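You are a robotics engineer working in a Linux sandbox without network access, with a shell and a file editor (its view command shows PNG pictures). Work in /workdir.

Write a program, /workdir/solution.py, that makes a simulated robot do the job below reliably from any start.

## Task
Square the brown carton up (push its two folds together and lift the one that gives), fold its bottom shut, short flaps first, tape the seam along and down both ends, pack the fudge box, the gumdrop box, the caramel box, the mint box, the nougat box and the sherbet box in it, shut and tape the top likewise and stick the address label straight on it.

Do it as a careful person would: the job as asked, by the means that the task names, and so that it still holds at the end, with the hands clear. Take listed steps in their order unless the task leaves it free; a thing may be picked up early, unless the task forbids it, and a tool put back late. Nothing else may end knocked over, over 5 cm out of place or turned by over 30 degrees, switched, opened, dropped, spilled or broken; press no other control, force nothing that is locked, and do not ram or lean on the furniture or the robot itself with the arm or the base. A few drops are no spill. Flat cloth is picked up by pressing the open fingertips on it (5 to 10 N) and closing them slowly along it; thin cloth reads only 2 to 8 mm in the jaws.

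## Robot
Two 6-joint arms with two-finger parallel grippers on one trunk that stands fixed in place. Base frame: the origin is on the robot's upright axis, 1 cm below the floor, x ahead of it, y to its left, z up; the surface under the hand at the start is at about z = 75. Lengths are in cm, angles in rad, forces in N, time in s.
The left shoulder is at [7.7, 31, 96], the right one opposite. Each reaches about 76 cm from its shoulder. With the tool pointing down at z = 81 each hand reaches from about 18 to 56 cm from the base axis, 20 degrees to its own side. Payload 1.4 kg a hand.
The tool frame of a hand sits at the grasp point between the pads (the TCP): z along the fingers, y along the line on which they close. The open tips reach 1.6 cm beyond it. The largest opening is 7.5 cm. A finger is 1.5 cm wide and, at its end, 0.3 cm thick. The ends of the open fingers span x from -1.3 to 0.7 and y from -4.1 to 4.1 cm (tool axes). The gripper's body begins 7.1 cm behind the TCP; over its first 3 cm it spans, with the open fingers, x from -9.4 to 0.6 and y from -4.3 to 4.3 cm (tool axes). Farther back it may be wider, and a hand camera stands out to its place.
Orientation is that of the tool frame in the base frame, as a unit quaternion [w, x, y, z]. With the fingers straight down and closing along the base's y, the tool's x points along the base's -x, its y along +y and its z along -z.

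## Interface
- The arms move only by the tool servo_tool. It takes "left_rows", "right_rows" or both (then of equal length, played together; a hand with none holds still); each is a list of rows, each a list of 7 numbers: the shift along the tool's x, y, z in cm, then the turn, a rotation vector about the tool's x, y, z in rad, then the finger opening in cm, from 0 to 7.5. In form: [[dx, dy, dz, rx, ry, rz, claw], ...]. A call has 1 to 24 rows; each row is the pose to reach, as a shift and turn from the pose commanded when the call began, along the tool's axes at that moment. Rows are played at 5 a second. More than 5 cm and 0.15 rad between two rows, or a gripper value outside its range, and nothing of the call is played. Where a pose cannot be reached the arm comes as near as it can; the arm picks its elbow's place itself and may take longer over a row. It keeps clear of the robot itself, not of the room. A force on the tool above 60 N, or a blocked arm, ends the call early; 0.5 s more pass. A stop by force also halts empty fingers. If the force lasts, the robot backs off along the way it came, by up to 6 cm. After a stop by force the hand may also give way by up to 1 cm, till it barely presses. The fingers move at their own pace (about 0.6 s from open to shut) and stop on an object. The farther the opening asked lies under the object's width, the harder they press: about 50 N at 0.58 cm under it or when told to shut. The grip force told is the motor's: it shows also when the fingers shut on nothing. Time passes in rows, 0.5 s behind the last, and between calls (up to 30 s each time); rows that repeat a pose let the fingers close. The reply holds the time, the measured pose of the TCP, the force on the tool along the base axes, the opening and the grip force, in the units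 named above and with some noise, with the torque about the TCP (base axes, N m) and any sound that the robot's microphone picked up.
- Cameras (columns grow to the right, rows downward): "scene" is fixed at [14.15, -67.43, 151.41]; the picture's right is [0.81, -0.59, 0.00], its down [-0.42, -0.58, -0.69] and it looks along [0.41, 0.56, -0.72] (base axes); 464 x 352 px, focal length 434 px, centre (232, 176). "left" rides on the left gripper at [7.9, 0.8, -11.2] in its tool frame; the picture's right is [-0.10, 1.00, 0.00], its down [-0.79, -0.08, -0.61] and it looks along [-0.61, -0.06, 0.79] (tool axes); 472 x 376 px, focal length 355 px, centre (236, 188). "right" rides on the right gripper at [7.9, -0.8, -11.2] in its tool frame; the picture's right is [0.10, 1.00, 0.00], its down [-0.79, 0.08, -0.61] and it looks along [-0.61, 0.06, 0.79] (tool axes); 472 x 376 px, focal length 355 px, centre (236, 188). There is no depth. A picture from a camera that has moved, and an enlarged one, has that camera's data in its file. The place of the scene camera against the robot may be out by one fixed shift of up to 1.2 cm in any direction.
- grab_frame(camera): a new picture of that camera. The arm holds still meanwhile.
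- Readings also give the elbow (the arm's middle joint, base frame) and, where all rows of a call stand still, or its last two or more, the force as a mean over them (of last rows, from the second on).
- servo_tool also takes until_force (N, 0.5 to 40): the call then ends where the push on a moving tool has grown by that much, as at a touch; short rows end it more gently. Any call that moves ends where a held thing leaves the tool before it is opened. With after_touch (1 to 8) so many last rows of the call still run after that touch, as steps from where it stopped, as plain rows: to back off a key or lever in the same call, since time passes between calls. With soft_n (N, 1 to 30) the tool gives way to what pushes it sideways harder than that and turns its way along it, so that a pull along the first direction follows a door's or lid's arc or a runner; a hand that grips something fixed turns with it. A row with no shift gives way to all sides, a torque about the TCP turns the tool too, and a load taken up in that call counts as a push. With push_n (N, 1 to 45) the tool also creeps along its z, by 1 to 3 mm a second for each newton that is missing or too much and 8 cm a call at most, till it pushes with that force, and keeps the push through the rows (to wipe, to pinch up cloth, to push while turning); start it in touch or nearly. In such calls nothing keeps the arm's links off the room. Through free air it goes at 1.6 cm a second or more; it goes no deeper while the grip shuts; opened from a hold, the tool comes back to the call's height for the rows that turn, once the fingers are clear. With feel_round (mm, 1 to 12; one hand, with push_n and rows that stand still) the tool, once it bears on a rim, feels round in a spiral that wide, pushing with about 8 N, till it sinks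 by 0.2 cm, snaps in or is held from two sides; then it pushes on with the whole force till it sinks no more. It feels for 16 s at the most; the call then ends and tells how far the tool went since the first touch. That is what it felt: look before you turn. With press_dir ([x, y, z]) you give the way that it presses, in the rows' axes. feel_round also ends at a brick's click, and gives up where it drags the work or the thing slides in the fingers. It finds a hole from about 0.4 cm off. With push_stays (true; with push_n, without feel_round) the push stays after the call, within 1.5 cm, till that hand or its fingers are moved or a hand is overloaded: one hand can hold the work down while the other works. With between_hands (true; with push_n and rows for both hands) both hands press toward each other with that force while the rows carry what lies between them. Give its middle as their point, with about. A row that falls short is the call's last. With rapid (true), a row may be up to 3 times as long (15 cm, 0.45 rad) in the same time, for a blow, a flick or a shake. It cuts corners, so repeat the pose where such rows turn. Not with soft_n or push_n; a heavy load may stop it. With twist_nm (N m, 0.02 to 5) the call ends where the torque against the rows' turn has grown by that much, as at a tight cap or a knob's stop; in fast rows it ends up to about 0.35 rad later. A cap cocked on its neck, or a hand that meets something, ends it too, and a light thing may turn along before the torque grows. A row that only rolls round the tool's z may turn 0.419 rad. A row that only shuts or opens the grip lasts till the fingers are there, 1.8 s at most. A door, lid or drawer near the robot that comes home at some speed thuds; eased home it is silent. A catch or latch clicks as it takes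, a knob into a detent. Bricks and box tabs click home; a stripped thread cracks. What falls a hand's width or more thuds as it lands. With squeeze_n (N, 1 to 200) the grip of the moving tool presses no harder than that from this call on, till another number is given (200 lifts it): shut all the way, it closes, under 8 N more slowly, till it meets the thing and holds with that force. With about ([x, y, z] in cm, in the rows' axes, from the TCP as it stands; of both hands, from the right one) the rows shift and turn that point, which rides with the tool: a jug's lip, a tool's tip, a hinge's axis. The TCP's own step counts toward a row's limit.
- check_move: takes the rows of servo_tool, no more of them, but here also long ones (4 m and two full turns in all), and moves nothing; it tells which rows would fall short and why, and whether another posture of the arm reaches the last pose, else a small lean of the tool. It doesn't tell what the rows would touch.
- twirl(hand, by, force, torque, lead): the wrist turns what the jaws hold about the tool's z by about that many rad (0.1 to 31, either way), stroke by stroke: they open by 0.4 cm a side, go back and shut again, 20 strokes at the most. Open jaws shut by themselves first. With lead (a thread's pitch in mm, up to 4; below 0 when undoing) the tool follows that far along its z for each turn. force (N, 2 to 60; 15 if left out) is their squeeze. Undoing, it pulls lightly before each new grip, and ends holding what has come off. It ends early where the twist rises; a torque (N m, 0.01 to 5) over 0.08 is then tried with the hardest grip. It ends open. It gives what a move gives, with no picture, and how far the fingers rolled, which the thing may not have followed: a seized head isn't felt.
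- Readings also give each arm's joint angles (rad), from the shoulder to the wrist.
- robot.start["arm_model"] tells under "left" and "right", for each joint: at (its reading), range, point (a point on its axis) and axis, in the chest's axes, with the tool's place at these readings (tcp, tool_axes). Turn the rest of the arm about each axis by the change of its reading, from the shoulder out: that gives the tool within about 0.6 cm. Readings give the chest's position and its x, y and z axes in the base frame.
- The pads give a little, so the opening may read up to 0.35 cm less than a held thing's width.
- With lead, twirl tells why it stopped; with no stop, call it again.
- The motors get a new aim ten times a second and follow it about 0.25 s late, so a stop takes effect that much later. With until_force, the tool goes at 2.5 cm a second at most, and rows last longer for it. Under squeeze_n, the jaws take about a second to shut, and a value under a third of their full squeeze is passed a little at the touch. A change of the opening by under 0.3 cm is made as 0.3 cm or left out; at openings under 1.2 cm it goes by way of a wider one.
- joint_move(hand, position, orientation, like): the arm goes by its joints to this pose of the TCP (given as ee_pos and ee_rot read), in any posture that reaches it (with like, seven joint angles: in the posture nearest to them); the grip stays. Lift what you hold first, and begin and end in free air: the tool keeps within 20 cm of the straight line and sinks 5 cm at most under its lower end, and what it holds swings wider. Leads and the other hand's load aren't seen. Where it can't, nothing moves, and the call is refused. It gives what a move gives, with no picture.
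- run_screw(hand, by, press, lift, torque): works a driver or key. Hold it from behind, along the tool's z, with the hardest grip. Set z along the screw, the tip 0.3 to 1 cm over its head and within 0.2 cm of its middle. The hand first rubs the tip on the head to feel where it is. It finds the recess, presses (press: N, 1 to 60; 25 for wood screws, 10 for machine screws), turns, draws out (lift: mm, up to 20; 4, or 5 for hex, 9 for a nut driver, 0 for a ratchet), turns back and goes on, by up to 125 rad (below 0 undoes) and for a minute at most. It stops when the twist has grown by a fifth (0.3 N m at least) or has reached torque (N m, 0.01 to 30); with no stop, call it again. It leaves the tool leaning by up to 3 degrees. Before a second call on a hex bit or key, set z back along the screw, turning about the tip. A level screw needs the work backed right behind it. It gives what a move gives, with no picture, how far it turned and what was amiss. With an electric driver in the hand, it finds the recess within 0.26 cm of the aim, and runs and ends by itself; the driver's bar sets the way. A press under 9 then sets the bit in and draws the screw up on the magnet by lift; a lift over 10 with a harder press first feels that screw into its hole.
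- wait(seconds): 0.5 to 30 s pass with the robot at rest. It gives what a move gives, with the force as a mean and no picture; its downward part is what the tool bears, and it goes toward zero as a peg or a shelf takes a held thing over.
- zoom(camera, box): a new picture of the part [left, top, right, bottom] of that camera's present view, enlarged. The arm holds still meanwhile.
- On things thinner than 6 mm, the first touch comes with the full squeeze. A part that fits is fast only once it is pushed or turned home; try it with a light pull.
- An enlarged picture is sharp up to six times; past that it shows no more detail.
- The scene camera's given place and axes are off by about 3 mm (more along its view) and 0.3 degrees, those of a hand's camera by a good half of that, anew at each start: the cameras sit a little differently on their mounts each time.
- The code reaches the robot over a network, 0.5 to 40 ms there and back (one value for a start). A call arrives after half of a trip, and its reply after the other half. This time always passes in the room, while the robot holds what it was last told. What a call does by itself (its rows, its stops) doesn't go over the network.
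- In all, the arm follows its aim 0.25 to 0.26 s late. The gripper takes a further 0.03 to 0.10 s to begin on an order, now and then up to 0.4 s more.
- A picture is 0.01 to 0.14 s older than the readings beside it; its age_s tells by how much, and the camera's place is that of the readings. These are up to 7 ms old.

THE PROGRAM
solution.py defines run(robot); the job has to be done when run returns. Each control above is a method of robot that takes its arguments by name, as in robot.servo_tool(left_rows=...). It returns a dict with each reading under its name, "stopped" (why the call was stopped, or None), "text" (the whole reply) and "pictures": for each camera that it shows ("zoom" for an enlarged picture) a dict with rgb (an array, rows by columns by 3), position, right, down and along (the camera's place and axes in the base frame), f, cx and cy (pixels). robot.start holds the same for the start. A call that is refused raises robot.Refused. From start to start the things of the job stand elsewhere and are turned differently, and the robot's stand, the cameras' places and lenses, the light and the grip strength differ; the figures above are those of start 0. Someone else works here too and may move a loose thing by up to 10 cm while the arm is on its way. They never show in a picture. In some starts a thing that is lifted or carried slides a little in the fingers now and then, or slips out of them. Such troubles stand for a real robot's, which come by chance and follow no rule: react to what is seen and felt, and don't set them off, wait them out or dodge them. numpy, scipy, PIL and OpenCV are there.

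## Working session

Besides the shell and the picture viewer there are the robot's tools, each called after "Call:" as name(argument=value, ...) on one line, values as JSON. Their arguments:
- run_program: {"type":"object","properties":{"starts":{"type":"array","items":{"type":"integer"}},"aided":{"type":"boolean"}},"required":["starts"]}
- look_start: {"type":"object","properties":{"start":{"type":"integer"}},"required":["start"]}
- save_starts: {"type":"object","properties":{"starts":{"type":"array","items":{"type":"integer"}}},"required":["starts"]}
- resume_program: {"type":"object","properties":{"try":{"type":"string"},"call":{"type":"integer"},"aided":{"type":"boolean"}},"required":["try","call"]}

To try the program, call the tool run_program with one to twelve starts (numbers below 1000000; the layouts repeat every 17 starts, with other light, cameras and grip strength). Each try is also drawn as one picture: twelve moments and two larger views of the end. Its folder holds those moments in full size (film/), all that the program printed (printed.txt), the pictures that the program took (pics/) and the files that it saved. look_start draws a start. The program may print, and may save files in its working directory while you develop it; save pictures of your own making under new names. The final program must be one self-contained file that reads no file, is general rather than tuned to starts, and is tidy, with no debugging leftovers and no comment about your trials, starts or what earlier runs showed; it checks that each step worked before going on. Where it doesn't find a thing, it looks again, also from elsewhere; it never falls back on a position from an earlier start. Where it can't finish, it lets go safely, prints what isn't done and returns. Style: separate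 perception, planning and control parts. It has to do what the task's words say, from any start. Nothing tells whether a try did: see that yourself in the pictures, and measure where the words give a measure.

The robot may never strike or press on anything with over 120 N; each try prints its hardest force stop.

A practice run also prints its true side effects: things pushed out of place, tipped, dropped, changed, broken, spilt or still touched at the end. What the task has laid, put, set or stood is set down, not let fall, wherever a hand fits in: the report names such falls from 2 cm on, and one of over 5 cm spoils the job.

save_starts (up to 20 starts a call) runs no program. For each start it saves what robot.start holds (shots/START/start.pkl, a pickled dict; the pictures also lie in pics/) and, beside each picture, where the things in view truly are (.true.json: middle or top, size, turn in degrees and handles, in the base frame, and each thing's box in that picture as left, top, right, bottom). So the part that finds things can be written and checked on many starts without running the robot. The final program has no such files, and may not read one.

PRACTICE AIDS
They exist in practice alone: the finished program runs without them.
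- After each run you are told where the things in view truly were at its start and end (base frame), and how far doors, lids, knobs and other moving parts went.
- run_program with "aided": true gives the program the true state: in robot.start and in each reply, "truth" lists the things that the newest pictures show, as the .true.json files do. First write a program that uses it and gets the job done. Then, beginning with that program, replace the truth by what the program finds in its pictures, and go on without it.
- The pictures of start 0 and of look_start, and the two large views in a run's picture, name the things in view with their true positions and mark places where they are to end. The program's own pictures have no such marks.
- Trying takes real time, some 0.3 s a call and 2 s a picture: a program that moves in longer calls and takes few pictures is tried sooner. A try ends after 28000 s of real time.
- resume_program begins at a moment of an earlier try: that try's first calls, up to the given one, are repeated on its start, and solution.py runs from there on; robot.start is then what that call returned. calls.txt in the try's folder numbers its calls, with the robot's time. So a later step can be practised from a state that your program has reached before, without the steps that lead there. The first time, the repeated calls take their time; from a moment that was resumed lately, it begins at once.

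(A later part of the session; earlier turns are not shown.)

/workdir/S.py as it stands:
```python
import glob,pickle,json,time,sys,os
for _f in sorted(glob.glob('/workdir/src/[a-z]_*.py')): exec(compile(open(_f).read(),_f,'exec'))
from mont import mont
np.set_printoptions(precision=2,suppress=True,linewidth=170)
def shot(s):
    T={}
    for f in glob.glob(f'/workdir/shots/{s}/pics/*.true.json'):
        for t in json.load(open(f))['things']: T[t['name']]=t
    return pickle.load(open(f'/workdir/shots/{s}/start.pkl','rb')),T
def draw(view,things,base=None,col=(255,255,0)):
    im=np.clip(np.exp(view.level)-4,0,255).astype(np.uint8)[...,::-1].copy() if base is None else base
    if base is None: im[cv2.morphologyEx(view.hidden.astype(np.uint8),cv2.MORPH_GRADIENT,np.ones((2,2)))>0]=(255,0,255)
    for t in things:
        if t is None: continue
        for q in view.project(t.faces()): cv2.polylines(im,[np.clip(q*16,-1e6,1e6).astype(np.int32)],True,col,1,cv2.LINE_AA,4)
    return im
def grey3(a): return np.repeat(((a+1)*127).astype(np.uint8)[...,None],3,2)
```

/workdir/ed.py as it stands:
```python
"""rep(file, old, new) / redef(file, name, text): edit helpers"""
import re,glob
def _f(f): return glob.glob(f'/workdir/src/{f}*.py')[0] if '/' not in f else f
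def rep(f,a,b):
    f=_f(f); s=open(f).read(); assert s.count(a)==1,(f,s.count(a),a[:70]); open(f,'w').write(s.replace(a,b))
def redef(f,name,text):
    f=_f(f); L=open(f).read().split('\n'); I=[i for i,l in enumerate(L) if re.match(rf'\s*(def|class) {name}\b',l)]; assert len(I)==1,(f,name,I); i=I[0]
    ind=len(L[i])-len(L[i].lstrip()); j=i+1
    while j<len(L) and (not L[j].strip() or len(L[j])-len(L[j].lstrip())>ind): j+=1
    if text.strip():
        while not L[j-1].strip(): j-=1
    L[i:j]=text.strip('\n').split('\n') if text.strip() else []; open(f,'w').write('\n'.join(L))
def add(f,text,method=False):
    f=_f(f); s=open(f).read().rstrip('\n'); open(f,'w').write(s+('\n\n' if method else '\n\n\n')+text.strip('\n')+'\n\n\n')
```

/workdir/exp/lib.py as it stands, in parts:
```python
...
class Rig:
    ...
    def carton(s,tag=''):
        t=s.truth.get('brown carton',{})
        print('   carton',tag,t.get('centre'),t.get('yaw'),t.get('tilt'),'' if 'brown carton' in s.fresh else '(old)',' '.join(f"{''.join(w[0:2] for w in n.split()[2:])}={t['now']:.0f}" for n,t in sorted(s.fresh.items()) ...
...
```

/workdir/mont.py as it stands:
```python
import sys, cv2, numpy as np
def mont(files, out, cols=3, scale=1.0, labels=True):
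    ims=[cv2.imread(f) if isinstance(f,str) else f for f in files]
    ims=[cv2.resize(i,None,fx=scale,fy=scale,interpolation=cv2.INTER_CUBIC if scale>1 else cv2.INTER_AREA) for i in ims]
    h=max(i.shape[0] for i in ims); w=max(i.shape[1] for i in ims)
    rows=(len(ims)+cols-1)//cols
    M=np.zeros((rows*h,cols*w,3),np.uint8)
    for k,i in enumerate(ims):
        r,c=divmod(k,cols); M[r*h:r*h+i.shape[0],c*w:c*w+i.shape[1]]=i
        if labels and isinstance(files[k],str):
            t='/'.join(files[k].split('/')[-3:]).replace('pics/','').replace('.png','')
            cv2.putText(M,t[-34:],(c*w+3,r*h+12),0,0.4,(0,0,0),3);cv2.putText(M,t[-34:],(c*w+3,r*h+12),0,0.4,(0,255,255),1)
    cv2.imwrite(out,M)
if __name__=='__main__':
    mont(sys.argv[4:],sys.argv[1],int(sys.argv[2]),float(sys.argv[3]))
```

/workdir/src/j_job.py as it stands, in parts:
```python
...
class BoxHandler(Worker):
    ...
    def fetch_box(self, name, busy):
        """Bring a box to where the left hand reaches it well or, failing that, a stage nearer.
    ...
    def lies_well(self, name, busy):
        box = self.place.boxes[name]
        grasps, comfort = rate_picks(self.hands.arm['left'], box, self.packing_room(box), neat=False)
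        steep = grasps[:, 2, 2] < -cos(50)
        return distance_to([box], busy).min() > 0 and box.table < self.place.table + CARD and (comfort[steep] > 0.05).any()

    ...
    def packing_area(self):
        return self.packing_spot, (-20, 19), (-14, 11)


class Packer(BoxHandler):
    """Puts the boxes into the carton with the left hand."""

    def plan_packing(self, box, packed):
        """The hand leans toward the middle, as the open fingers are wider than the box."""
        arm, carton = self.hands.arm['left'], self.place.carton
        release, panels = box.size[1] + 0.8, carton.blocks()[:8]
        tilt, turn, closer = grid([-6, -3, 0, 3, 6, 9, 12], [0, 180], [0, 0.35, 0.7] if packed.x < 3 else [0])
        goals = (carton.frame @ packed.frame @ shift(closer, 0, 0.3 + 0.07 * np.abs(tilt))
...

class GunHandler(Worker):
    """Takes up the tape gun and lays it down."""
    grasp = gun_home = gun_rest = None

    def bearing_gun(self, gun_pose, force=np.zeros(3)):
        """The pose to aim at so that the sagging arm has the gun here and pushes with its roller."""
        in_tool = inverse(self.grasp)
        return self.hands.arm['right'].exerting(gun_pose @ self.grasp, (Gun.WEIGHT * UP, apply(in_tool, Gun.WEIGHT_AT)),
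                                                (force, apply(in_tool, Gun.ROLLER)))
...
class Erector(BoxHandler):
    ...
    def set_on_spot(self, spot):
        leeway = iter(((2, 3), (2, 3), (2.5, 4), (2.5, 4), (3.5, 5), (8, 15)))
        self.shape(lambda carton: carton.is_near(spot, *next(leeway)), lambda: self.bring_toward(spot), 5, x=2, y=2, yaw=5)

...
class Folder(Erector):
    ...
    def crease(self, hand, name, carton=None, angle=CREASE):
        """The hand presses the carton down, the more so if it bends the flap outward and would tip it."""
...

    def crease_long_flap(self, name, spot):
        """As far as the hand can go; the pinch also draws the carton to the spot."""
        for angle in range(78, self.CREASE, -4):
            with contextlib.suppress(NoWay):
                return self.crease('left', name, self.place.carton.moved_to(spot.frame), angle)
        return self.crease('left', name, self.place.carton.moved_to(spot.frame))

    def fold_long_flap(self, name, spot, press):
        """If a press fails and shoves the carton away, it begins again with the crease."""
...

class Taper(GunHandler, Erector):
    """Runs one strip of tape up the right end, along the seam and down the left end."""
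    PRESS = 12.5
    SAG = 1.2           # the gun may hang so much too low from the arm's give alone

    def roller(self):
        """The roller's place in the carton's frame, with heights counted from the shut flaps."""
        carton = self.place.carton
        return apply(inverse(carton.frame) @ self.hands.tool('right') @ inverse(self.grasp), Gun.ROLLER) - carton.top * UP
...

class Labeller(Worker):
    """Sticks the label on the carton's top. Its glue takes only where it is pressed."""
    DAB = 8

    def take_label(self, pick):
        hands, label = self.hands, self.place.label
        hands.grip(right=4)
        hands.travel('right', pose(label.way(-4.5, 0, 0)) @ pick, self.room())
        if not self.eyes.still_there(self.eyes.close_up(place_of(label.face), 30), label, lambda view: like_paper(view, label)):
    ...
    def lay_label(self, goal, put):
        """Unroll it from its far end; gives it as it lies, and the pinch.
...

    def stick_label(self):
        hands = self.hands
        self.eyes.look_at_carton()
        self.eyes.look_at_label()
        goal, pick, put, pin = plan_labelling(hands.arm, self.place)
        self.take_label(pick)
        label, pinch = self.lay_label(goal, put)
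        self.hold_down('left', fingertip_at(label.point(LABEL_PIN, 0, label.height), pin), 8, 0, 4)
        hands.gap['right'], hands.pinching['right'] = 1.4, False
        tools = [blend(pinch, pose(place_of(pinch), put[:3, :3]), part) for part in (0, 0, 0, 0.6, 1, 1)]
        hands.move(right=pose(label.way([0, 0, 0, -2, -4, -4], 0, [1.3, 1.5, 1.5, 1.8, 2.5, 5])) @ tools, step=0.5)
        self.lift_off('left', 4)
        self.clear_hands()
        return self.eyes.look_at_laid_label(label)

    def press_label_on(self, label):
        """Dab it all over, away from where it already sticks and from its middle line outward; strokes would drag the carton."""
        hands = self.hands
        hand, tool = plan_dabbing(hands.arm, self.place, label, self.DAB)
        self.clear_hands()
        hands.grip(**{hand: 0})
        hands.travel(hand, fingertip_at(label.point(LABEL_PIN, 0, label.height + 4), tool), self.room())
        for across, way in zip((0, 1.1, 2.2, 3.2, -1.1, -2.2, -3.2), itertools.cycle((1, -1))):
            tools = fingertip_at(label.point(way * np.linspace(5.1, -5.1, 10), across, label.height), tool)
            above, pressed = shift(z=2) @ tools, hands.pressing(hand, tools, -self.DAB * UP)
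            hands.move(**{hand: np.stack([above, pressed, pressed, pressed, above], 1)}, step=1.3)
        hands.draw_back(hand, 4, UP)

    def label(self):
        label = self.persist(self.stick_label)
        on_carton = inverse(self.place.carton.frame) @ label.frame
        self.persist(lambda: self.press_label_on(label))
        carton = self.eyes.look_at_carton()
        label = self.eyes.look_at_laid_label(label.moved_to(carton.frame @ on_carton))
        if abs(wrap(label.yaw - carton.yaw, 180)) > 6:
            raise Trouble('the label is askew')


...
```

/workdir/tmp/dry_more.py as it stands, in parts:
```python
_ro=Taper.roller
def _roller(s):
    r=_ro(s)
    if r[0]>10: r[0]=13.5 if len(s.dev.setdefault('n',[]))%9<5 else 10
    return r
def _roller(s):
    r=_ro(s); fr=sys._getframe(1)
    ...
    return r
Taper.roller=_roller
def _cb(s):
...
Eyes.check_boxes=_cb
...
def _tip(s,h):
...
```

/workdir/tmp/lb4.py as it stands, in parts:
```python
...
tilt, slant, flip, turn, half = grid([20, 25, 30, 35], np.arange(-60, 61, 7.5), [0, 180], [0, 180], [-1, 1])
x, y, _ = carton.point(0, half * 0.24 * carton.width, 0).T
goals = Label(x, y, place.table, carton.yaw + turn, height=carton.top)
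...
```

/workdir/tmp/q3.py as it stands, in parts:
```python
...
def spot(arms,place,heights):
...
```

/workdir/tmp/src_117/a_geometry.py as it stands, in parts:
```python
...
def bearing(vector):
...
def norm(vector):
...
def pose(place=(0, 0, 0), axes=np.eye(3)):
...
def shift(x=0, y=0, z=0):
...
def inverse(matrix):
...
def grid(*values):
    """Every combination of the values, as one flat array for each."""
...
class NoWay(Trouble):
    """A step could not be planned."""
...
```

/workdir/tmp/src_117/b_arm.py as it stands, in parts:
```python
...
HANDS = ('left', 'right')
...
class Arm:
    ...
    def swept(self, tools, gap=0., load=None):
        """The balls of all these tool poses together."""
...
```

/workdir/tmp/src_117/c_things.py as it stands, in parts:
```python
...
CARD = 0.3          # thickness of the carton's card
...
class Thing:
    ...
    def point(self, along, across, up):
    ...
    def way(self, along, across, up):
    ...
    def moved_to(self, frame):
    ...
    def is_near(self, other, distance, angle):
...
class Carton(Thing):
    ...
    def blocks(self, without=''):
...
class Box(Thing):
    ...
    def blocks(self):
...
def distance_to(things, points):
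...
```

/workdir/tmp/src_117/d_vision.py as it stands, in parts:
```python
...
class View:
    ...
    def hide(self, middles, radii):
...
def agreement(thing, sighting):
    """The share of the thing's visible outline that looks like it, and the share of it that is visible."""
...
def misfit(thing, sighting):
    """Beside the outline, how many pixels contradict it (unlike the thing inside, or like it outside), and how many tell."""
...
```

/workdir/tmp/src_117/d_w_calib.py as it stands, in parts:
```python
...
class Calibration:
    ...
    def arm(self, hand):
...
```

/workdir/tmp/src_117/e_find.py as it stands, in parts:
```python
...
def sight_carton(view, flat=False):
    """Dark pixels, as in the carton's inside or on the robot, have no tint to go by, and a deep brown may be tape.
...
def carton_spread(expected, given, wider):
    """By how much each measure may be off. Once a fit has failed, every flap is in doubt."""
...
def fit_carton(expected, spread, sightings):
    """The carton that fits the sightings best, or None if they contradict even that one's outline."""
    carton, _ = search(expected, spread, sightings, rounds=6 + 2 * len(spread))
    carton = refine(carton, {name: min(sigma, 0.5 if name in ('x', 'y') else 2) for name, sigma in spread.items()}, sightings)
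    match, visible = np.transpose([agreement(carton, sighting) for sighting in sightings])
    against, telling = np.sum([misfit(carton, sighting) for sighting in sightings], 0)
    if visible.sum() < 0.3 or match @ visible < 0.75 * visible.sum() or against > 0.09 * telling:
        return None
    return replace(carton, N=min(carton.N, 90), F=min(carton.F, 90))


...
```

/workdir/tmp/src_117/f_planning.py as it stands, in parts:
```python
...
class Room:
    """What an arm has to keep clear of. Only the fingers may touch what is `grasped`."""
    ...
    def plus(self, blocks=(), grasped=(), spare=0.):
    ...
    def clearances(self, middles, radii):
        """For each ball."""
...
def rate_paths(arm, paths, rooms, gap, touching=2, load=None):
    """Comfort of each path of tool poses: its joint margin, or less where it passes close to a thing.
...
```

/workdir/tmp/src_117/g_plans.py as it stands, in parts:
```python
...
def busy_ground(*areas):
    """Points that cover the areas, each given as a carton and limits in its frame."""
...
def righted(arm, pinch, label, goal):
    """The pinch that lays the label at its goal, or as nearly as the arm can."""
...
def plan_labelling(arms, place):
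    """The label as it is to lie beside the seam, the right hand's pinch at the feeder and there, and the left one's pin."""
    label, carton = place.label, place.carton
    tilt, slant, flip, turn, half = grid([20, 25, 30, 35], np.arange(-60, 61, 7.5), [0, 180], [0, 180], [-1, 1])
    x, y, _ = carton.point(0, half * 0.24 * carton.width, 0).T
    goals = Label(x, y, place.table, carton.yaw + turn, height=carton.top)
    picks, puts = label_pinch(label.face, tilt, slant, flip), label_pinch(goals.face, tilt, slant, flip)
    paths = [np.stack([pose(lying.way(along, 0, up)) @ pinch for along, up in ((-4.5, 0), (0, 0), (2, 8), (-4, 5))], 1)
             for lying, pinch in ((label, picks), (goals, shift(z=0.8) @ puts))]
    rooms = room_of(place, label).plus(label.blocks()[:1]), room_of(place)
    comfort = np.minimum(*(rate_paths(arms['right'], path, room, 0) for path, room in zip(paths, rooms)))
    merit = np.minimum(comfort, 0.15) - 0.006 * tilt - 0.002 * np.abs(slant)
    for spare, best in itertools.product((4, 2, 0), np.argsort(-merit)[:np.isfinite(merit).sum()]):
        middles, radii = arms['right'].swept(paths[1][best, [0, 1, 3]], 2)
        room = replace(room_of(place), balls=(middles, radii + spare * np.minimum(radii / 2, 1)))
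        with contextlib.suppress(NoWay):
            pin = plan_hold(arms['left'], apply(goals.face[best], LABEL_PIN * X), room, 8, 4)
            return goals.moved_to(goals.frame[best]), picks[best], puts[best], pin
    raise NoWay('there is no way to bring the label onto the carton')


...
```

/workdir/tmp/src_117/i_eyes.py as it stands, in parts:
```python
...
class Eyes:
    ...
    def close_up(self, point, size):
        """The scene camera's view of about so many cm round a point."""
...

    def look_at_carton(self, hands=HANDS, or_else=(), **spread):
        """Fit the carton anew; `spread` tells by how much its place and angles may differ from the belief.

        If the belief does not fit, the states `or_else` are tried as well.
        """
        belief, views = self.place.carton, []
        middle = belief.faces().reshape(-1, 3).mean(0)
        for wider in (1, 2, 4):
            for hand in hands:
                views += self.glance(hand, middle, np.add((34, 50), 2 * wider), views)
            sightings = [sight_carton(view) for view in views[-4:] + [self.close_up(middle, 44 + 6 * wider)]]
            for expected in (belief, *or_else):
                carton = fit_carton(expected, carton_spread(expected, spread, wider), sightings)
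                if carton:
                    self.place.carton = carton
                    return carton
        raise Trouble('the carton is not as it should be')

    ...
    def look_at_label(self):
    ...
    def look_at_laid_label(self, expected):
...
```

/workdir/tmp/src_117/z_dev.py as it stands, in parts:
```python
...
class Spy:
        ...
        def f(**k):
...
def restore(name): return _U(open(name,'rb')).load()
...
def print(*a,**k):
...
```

View /workdir/tmp/m.png

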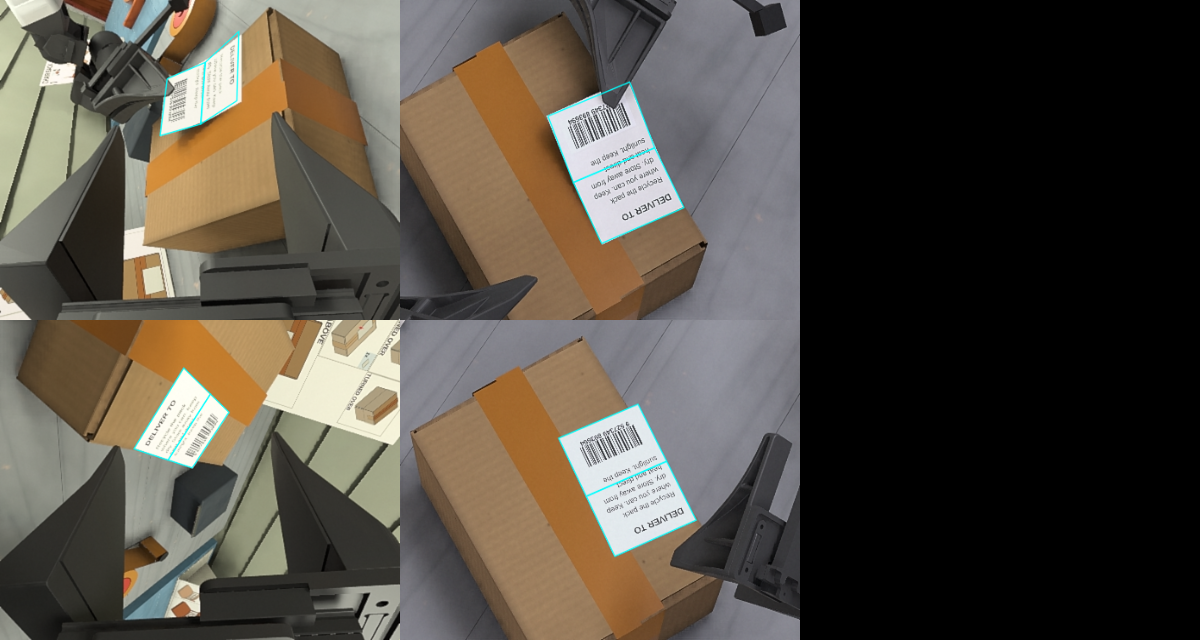

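```bash
cd /workdir && export PYTHONPATH=$PYTHONPATH:.:tmp OMP_NUM_THREADS=1 OPENBLAS_NUM_THREADS=1 && sed -i "s/np.r_\[c\['middle'\].* else c))/np.r_[c['centre'][:2],c['yaw']\/4]))/" tmp/lc.py && python tmp/lc.py | awk 'NF>1'; grep -h "^END" runs/11[2-7]*/log.txt runs/11[2-7]*/printed.txt 2>/dev/null | sed 's/.*label//;s/\[8.*//' | sort -u | tr '\n' ';' | tr -s ' '
```

```text
112_start124 laid[2.8, 2.2, -2.0]
112_start126 cart[3.2, -3.7, -0.5]
113_start124 laid[0.3, 0.6, 0.0]
113_start142 cart[-2.4, -7.8, -10.0]
113_start144 laid[-1.6, 0.7, -1.8]
113_start146 laid[0.9, -0.7, 0.0]
113_start149 laid[0.4, -1.0, -0.8] cart[3.7, -1.5, 1.2]
115_start140 cart[7.0, -10.0, 2.2]
115_start142 cart[12.1, -11.1, 1.2]
115_start151 cart[6.7, -5.1, 0.2]
115_start157 cart[8.1, -11.2, 0.5]
116_start158 laid[0.2, 0.3, 0.5]
116_start159 cart[2.5, -1.3, 0.0]
117_start175 laid[0.7, 1.1, 1.5]
117_start177 cart[0.8, -0.2, 0.0]
117_start179 cart[9.2, -9.3, 0.8]
117_start181 cart[1.1, -1.0, -0.2]
 [ 0. -4.5 5.3] -2.4 ; [ 0.1 -4. 5.3] 1.0 ; [ 0.1 -4.2 5.2] 3.1 ; [ 0.2 -3.7 5.3] -3.8 ; [ 0.2 -4. 5.2] 0.7 ; [ 0.2 -4.1 5.2] 1.0 ; [ 0.3 -3.8 5.3] -1.6 ; [ 0.3 -4.2 5.3] -0.1 ; [ 0.4 -3.9 5.2] -0.6 ; [ 0.4 -4. 5.3] -0.2 ; [ 0.4 -4.4 5.3] -0.3 ; [ 0.5 -3.7 5.3] 2.3 ; [ 0.5 -4. 5.3] 0.4 ; [ 0.5 -4.2 5.3] 0.5 ; [ 0.8 -3.8 5.2] 0.1 ; [-0. -3.1 5.3] 2.2 ; [-0. -3.9 5.3] 2.5 ; [-0. -4.1 5.2] 1.7 ; [-0.1 -3.6 5.3] 1.0 ; [-0.1 -3.8 5.3] 1.7 ; [-0.1 -4.2 5.3] -0.0 ; [-0.1 -4.6 5.2] 2.7 ; [-0.2 4.1 5.3] -1.9 ; [-0.2 -3.7 5.2] 2.5 ; [-0.3 -4.3 5.2] 1.4 ; [-0.8 -3.6 5.2] 0.2 ; [-0.9 -3.5 5.3] -0.3 ; [-1.1 -5.3 5.2] -5.1 ; [-1.4 -4. 5.3] 0.3 ; [0. 4.1 5.2] -0.3 ; [0. 4.5 5.3] 1.3 ; [0.1 4.4 5.2] -0.6 ; [0.1 4.6 5.2] -0.2 ; [0.3 3.8 5.3] 1.0 ; [0.3 3.9 5.2] -2.9 ; [0.3 4.4 5.3] 1.5 ; [0.3 4.5 5.3] 0.7 ;
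```

View /workdir/runs/117_start176/film.png

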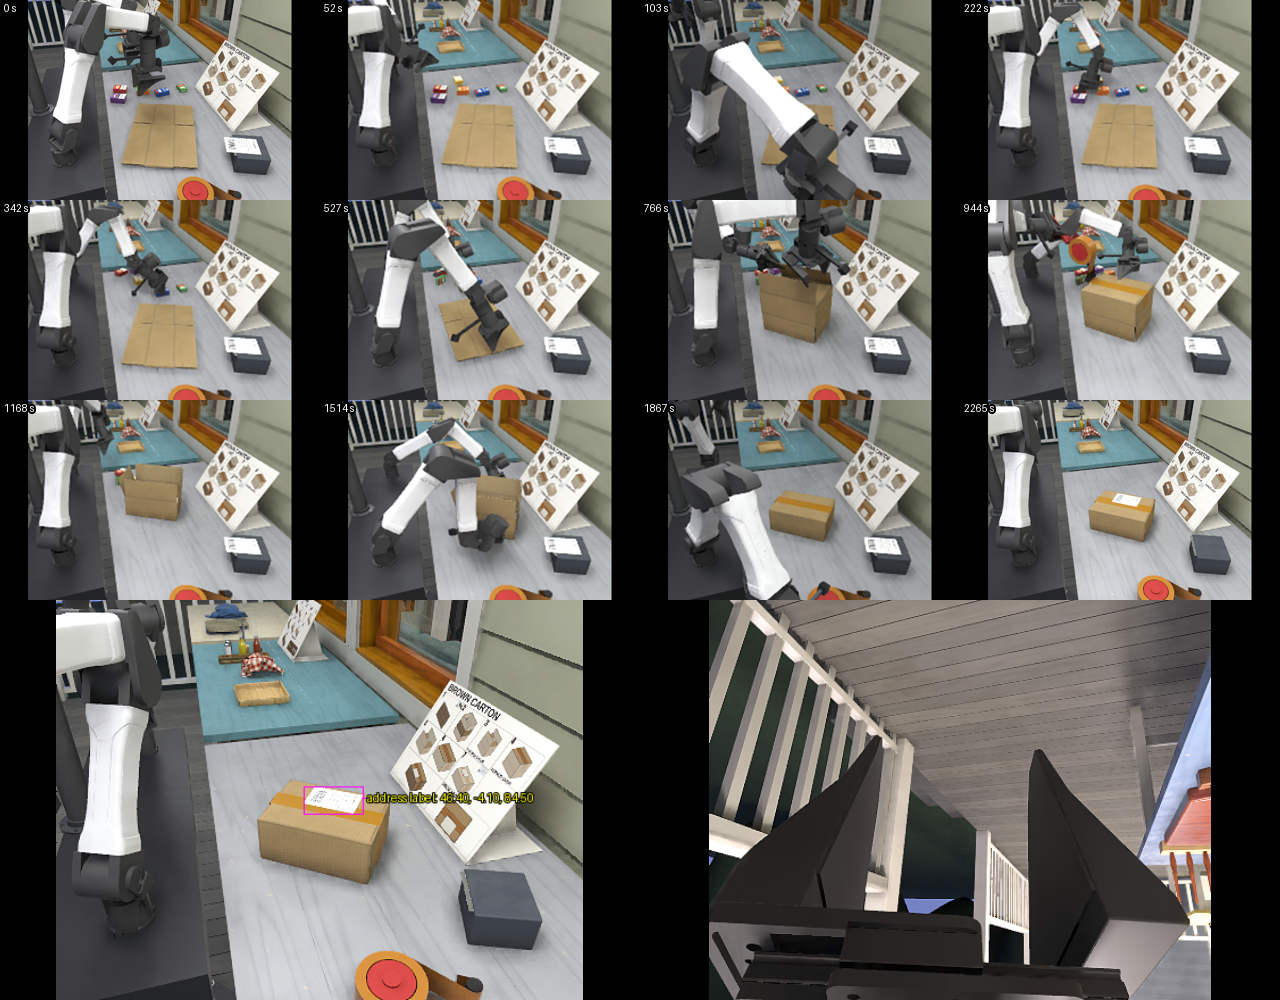

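```bash
cd /workdir && export PYTHONPATH=$PYTHONPATH:.:tmp OMP_NUM_THREADS=1 OPENBLAS_NUM_THREADS=1 && ./show plan_dabbing plan_touch glance pressing plan_far_hold Room swept | grep -v '^# '; cat > tmp/lb8.py <<'EOF'
from S import *
from multiprocessing import Pool
def one(f):
    job=restore(f)[0]; place=job.place; arms=job.hands.arm
    try: goal,pick,put,pin=plan_labelling(arms,place)
    except NoWay: return f[5:17],'none'
    L=place.label; path=pose(L.way([-4.5,0,2],0,[0,0,8]))@pick
    c=Room(0,tuple(place.carton.blocks())).clearances(*arms['right'].swept(path,0)).min()
    loc=inverse(L.face)@pick
    return f[5:17],int(f.split('start')[1].split('/')[0])%17,round(float(c),1),round(float(np.degrees(np.arccos(abs(pick[2,1]))))),round(float(bearing(loc[:2,2])))
for r in sorted(Pool(2).map(one,sorted(glob.glob('runs/11[2-9]*/mark19.pkl'))),key=lambda r:str(r[1])): print(*r,end=' | ')
EOF
python tmp/lb8.py
```

```text
def plan_dabbing(arms, place, label, force):
    """The hand whose fingertip can press all over the label, and its attitude."""
    corners = label.face @ pose(rectangle(label.LENGTH, label.WIDTH))
    for hand in HANDS:
        with contextlib.suppress(NoWay):
            return hand, plan_touch(arms[hand], [*corners, *shift(z=4) @ corners], room_of(place), -force * UP)[0]
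    raise NoWay('there is no way to press the label on')
def plan_touch(arm, frames, rooms, force, quality=tip_grip, least=0.):
    """Poses in which a shut fingertip rides with the frames and can exert the force at their origin.

    The force is given in the frames' axes; the touch has at least the given quality.
    """
    worth = quality(ATTITUDES, force)
    paths = np.array(frames) @ fingertip_at(np.zeros(3), ATTITUDES[worth > least])[:, None]
    comfort = rate_paths(arm, paths, rooms, 0, 4)
    alive = np.isfinite(comfort)
    aims = arm.straining(paths[alive], (frames[0][:3, :3] @ force, FINGERTIP))
    strain = joint_margin(aims).min(1) + 0.05
    if isinstance(rooms, Room) and rooms.balls:
        strain = np.minimum(strain, 0.1 * rooms.apart(*arm.balls(aims[:, 0], 0)).min(1) - 0.1)
    comfort[alive] = np.where(strain > 0, np.minimum(comfort[alive], strain), -np.inf)
    return paths[best_of(comfort + (np.minimum(worth, 0.1) + 0.1 * worth)[worth > least], 'put a fingertip there')]
    def glance(self, hand, target, distances, unlike=(), steepness=35, side=None):
        """Views of the target from a handy posture: one, or none if there is no way.

        If it can, the camera keeps away from the views `unlike`, and on the given `side` of the target.
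        """
        hands, room = self.hands, room_of(self.place)
        if hands.busy(hand) or hands.load[hand] is not None:
            return []
        arm, (middles, radii) = hands.arm[hand], hands.balls(OTHER[hand])
        room = replace(room, balls=(middles, radii - 3.5 * hands.busy(OTHER[hand])))
        joints = viewpoints(hand, arm, target, distances, room, steepness)
        if not len(joints):
            return []
        cost = norm((joints - hands.joints(hand)) * [1.5, 1, 1, 1, 1, 0.7])
        sights = unit(place_of(arm.tool(joints) @ hand_camera(hand)) - target)
        if side is not None:
            cost += 8 * norm(sights - unit(side))
        for view in unlike:
            cost += 6 * ramp(norm(sights - unit(place_of(view.frame) - target)), 0.6, 0)
        middles, radii = arm.balls(joints, 0)
        scene_line = np.linspace(target, place_of(self.overview.frame), 20)
        cost += 3 * ramp((cdist(middles.reshape(-1, 3), scene_line).min(1).reshape(-1, len(radii)) - radii).min(1), 16, 0)
        for index in np.argsort(cost)[:3]:
            with contextlib.suppress(Trouble):
                hands.travel(hand, joints[index], room)
                hands.grip(**{hand: OPEN})
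                return [self.view(hand)]
        return []
    def pressing(self, hand, tool, force):
        return self.arm[hand].exerting(tool, (force, FINGERTIP))
def plan_far_hold(arm, carton, room):
    """A fingertip on the shut far flap that leaves way for the near one, as close to the middle as is comfortable."""
    room = room.plus(carton.blocks()).plus(carton.sweep('N'), spare=1.2)
    alongs, holds, merits = (-1, -3, -5, -7, -9), {}, np.full(5, -np.inf)
    for index, along in enumerate(alongs):
        with contextlib.suppress(NoWay):
            holds[index] = hold = plan_hold(arm, carton.point(along, 4.2, carton.top), room, 15, 7)
            merits[index] = rate_paths(arm, hold[None, None], room, 0, 4)[0] + min(tip_grip(hold, -UP), 0.25) + 0.03 * along
    return holds[best_of(merits, 'hold the far flap down')]
class Room:
    """What an arm has to keep clear of. Only the fingers may touch what is `grasped`."""
    table: float
    blocks: tuple = ()
    grasped: tuple = ()
    balls: tuple = ()

    def plus(self, blocks=(), grasped=(), spare=0.):
        grown = tuple(Block(block.frame, block.half + spare) for block in blocks)
        return replace(self, blocks=self.blocks + grown, grasped=self.grasped + tuple(grasped))

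    def clearances(self, middles, radii):
        """For each ball."""
        distance = np.minimum.reduce([middles[..., 2] - self.table, PEDESTAL.distance(middles) - 1.8, TRUNK.distance(middles)])
        for block in self.blocks:
            distance = np.minimum(distance, block.distance(middles))
        unfingered = np.s_[..., :-2 * len(FINGER_BALLS)]
        for block in self.grasped:
            distance[unfingered] = np.minimum(distance, block.distance(middles))[unfingered]
        return np.minimum(distance - radii, (self.apart(middles, radii) - 2.5) / 2 if self.balls else np.inf)

    def apart(self, middles, radii):
        """For each ball, how far it is from the other arm."""
        return (cdist(middles.reshape(-1, 3), self.balls[0]) - self.balls[1]).min(-1).reshape(middles.shape[:-1]) - radii
    def swept(self, tools, gap=0., load=None):
        """The balls of all these tool poses together."""
        middles, radii = self.balls(self.solve(np.reshape(tools, (-1, 4, 4)))[0], gap, load)
        return middles.reshape(-1, 3), np.tile(radii, len(middles))
112_start136 0 0.4 30 -56 | 115_start153 0 9.1 25 32 | 117_start170 0 0.2 30 -56 | 113_start120 1 9.2 25 40 | 115_start154 1 8.7 25 40 | 113_start146 10 7.8 30 -56 | 116_start163 10 8.0 30 -56 | 117_start180 10 7.7 30 -56 | 116_start164 11 0.0 35 -58 | 117_start181 11 0.5 35 -58 | 113_start148 12 1.2 30 -56 | 116_start165 12 0.4 30 -49 | 113_start149 13 2.0 30 -49 | 116_start166 13 1.6 30 -56 | 116_start167 14 0.5 30 -56 | 115_start151 15 10.5 35 35 | 115_start152 16 8.7 30 -49 | 116_start169 16 8.4 30 -56 | 112_start138 2 2.4 25 40 | 115_start155 2 5.6 30 49 | 117_start172 2 4.7 30 42 | 112_start139 3 -0.7 35 51 | 115_start156 3 0.5 25 40 | 112_start140 4 5.3 25 -48 | 115_start140 4 5.1 25 -48 | 115_start157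 4 3.8 25 -48 | 112_start124 5 0.3 30 -56 | 113_start124 5 -0.5 20 -54 | 116_start158 5 -0.1 30 -56 | 117_start175 5 -0.4 25 -55 | 113_start142 6 8.7 25 16 | 115_start142 6 8.7 25 16 | 116_start159 6 9.0 35 58 | 117_start176 6 6.9 25 40 | 112_start126 7 0.9 30 -49 | 117_start177 7 1.3 30 -49 | 113_start144 8 7.4 30 42 | 116_start161 8 6.3 30 -49 | 117_start178 8 7.4 30 42 | 112_start128 9 2.1 25 -48 | 116_start162 9 4.2 25 -48 | 117_start179 9 2.5 30 -49 | 117_start173 none | 
```

```bash
cd /workdir && export PYTHONPATH=$PYTHONPATH:.:tmp OMP_NUM_THREADS=1 OPENBLAS_NUM_THREADS=1 && python - <<'EOF'
from ed import *
import re
# boxes: a spot chosen by its middle must also pass the check
rep('j_',"return distance_to([box], busy).min() > 0 and box.table < self.place.table + CARD and (comfort[steep] > 0.05).any()",
"""clear = distance_to([box], busy).min() > 0 or norm(busy - box.place).min() > 3.7
        return clear and box.table < self.place.table + CARD and (comfort[steep] > 0.05).any()""")
# long flap out of reach
redef('j_','crease_long_flap','''    def crease_long_flap(self, name, spot):
        """As far as the hand can go; the pinch also draws the carton to the spot. Out of its reach, the carton is slid there."""
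        for angle in range(78, self.CREASE - 1, -4):
            with contextlib.suppress(NoWay):
                return self.crease('left', name, self.place.carton.moved_to(spot.frame), angle)
        self.set_on_spot(spot)
        raise NoWay('the flap was out of reach')
''')
# packing out of reach
rep('j_',"""        except NoWay:
            self.fetch_box(name, busy_ground(self.packing_area()))
            return
""","""        except NoWay:
            if place.carton.is_near(self.packing_spot, 6, 12):
                return self.fetch_box(name, busy_ground(self.packing_area()))
            return self.set_on_spot(self.packing_spot)
""")
s=open('src/j_job.py').read()
a=s.index('class Packer(BoxHandler)'); b=s.index('class GunHandler('); packer=s[a:b].replace('Packer(BoxHandler)','Packer(Erector)'); s=s[:a]+s[b:]
s=s.replace('class Taper(',packer+'class Taper(').replace('class Labeller(Worker)','class Labeller(Erector)'); open('src/j_job.py','w').write(s)
# label
rep('g_',"half * 0.24 * carton.width","half * 0.23 * carton.width")
rep('g_',"""    merit = np.minimum(comfort, 0.15) - 0.006 * tilt - 0.002 * np.abs(slant)
    for spare, best""","""    roomy = rate_paths(arms['right'], paths[0], Room(place.table).plus(carton.blocks(), spare=2.5), 0) > 0
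    merit = np.minimum(comfort, 0.15) + 0.15 * roomy - 0.006 * tilt - 0.002 * np.abs(slant)
    for spare, best""")
rep('j_',"""        self.eyes.look_at_carton()
        self.eyes.look_at_label()
        goal, pick, put, pin = plan_labelling(hands.arm, self.place)
        self.take_label(pick)
        label, pinch = self.lay_label(goal, put)
""","""        self.eyes.look_at_carton()
        self.eyes.look_at_label()
        try:
            planned, pick, put, pin = plan_labelling(hands.arm, self.place)
        except NoWay:
            self.set_on_spot(self.top_spot.moved_to(self.top_spot.frame @ shift(-4)))
            raise
        self.take_label(pick)
        goal = self.moved_with_carton(planned)
        label, pinch = self.lay_label(goal, righted(hands.arm['right'], put, planned, goal))
""")
rep('j_',"""    def stick_label(self):
""",'''    def moved_with_carton(self, goal):
        """The label's goal, followed up if the arm has brushed the carton on its way to the feeder."""
        before = self.place.carton
        with contextlib.suppress(Trouble):
            if not self.eyes.look_at_carton(['left']).is_near(before, 0.8, 2.5):
                return goal.moved_to(self.place.carton.frame @ inverse(before.frame) @ goal.frame)
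        self.place.carton = before
        return goal

    def stick_label(self):
''')
rep('j_',"np.stack([above, pressed, pressed, pressed, above], 1)}, step=1.3)","np.stack([above, tools, pressed, pressed, pressed, tools, above], 1)}, step=1.4)")
rep('j_',"""        carton = self.eyes.look_at_carton()
        label = self.eyes.look_at_laid_label(label.moved_to""","""        carton = self.eyes.look_at_carton(label=label)
        label = self.eyes.look_at_laid_label(label.moved_to""")
rep('i_',"def look_at_carton(self, hands=HANDS, or_else=(), **spread):","def look_at_carton(self, hands=HANDS, or_else=(), label=None, **spread):")
rep('i_',"the states `or_else` are tried as well.\n","the states `or_else` are tried as well. A `label` on the carton is disregarded.\n")
rep('i_',"""            sightings = [sight_carton(view) for view in views[-4:] + [self.close_up(middle, 44 + 6 * wider)]]
""","""            shown = views[-4:] + [self.close_up(middle, 44 + 6 * wider)]
            for view in shown if label else ():
                view.hide(label.point(*grid([-4, 0, 4], [-2, 2], label.height)), np.full(6, 3 + wider))
            sightings = [sight_carton(view) for view in shown]
""")
rep('e_',"    if visible.sum() < 0.3 or match @ visible < 0.75 * visible.sum() or","    brown_share = 0.62 if carton.contents else 0.75\n    if visible.sum() < 0.3 or match @ visible < brown_share * visible.sum() or")
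EOF
grep -n "look_at_carton" src/z_dev.py | cut -c1-200; python tmp/lb8.py; echo; time python tmp/pt.py 29 5 13 19
```

```text
55:_wrap(Eyes,'look_at_carton',_seen)
67:for _n in ('look_at_carton','look_at_box','look_at_gun','look_at_label','look_at_laid_label','look_at_tape','look_at_roller'): _logged(_n)
112_start136 0 0.4 30 -56 | 115_start153 0 9.1 25 32 | 117_start170 0 0.2 30 -56 | 113_start120 1 9.2 25 40 | 115_start154 1 8.7 25 40 | 113_start146 10 7.8 30 -56 | 116_start163 10 8.0 30 -56 | 117_start180 10 7.7 30 -56 | 116_start164 11 0.2 35 -51 | 117_start181 11 0.5 35 -58 | 113_start148 12 1.2 30 -56 | 116_start165 12 0.4 30 -49 | 113_start149 13 2.0 30 -49 | 116_start166 13 3.2 20 39 | 116_start167 14 0.5 30 -56 | 115_start151 15 10.5 35 35 | 115_start152 16 8.7 30 -49 | 116_start169 16 8.4 30 -56 | 112_start138 2 2.4 25 40 | 115_start155 2 5.6 30 49 | 117_start172 2 4.7 30 42 | 112_start139 3 -0.7 35 51 | 115_start156 3 2.4 30 49 | 112_start140 4 5.3 25 -48 | 115_start140 4 5.1 25 -48 | 115_start157 4 3.8 25 -48 | 112_start124 5 0.3 30 -56 | 113_start124 5 -0.5 20 -54 | 116_start158 5 -0.1 30 -56 | 117_start175 5 -0.4 25 -55 | 113_start142 6 8.7 25 16 | 115_start142 6 8.7 25 16 | 116_start159 6 8.7 25 48 | 117_start176 6 6.9 25 40 | 112_start126 7 0.9 30 -49 | 117_start177 7 1.3 30 -49 | 113_start144 8 7.4 30 42 | 116_start161 8 6.3 30 -49 | 117_start178 8 7.4 30 42 | 112_start128 9 3.0 35 -51 | 116_start162 9 4.2 25 -48 | 117_start179 9 2.5 30 -49 | 117_start173 none | 
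mark 5 fail 0 of 29 2s
mark 13 fail 0 of 29 1s
mark 19 fail 0 of 29 1s
real	0m59.357s
user	1m51.262s
sys	0m4.278s
```

```bash
cd /workdir && export PYTHONPATH=$PYTHONPATH:.:tmp OMP_NUM_THREADS=1 OPENBLAS_NUM_THREADS=1 && python - <<'EOF'
from ed import *
rep('g_',"""    roomy = rate_paths(arms['right'], paths[0], Room(place.table).plus(carton.blocks(), spare=2.5), 0) > 0
    merit = np.minimum(comfort, 0.15) + 0.15 * roomy - 0.006 * tilt""","""    merit = np.minimum(comfort, 0.15) - 0.006 * tilt""")
EOF
cat > tmp/fc2.py <<'EOF'
from S import *
for d in sorted(glob.glob('runs/11[5-9]_*')):
    if not os.path.exists(d+'/mark19.pkl'): continue
    Ls=[restore(f) for f in sorted(glob.glob(d+'/look*.pkl'))[-5:]]
    for p,L in zip(Ls,Ls[1:]):
        if p['name']=='look_at_laid_label' and L['name']=='look_at_carton':
            lab=p['r']; e=L['before'].carton; out=[]
            for k,wider in enumerate((1,2,4)):
                sh=L['shots'][:3*k+3]
                if len(sh)<3*k+3: break
                vs=[L['cal'].view(s) for s in [s for s in sh if s.camera!='scene'][-4:]+[sh[-1]]]
                for v in vs: v.hide(lab.point(*grid([-4, 0, 4], [-2, 2], lab.height)), np.full(6, 3 + wider))
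                ss=[sight_carton(v) for v in vs]; c=fit_carton(e,carton_spread(e,{},wider),ss)
                if c:
                    m,v=np.transpose([agreement(c,s) for s in ss]); a,t=np.sum([misfit(c,s) for s in ss],0)
                    out.append((round(float(m@v/v.sum()),2),round(float(100*a/t),1),round(float(c.yaw-L['truth']['brown carton']['yaw']),1))); break
                out.append(None)
            print(d[-3:],*out,end=' | ')
EOF
python tmp/fc2.py; echo; ./build; time python dry.py 2>&1 | tail -17
```

```text
140 None None | 142 None None (0.91, 3.3, -0.0) | 151 None (0.92, 2.8, 0.2) | 152 (0.98, 0.0, -0.0) | 153 (0.98, 0.7, 0.6) | 154 (0.99, 0.2, 0.0) | 155 (0.98, 1.3, 1.5) | 156 (0.98, 1.9, -0.1) | 157 None None (0.91, 2.1, -0.6) | 158 (0.97, 0.5, 0.5) | 159 (0.97, 0.9, 0.2) | 162 (0.98, 0.5, 1.0) | 163 (0.98, 0.0, -0.5) | 164 (0.99, 2.8, 0.4) | 165 (0.99, 1.0, 0.3) | 166 (0.98, 0.2, 0.0) | 167 (0.98, 0.3, -0.6) | 169 (0.98, 1.2, -0.5) | 170 (0.97, 0.8, 0.1) | 172 (0.98, 2.2, 0.6) | 175 (0.98, 1.7, 0.2) | 176 (0.99, 0.2, 0.5) | 177 (0.97, 1.1, 1.3) | 178 (0.98, 0.9, 0.7) | 179 None (0.87, 4.0, -0.1) | 180 (0.98, 0.0, 0.5) | 181 (0.95, 4.4, 2.9) | 
0 (45,-14,-46) 21s real
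1 (44,-14,-44) 22s real
2 (40,-6,-41) 23s real
3 (42,-6,-40) 19s real; ~there is no way to bring the label onto the carton
4 (42,-6,-40) 23s real
5 (42,-6,-41) 25s real
6 (42,-6,-40) 25s real
7 (42,-6,-40) 25s real
8 (42,-6,-40) 24s real
9 (45,-6,-40) 24s real
10 (45,-12,-47) 23s real
11 (41,-6,-42) 22s real
12 (42,-6,-41) 26s real
13 (42,-6,-41) 23s real
14 (45,-12,-44) 21s real
15 (41,-6,-42) 23s real
16 (43,-8,-40) 19s real
real	3m23.665s
user	5m56.395s
sys	0m24.856s
```

```bash
cd /workdir && cp -r src tmp/src_118
```

```text
(no output)
```

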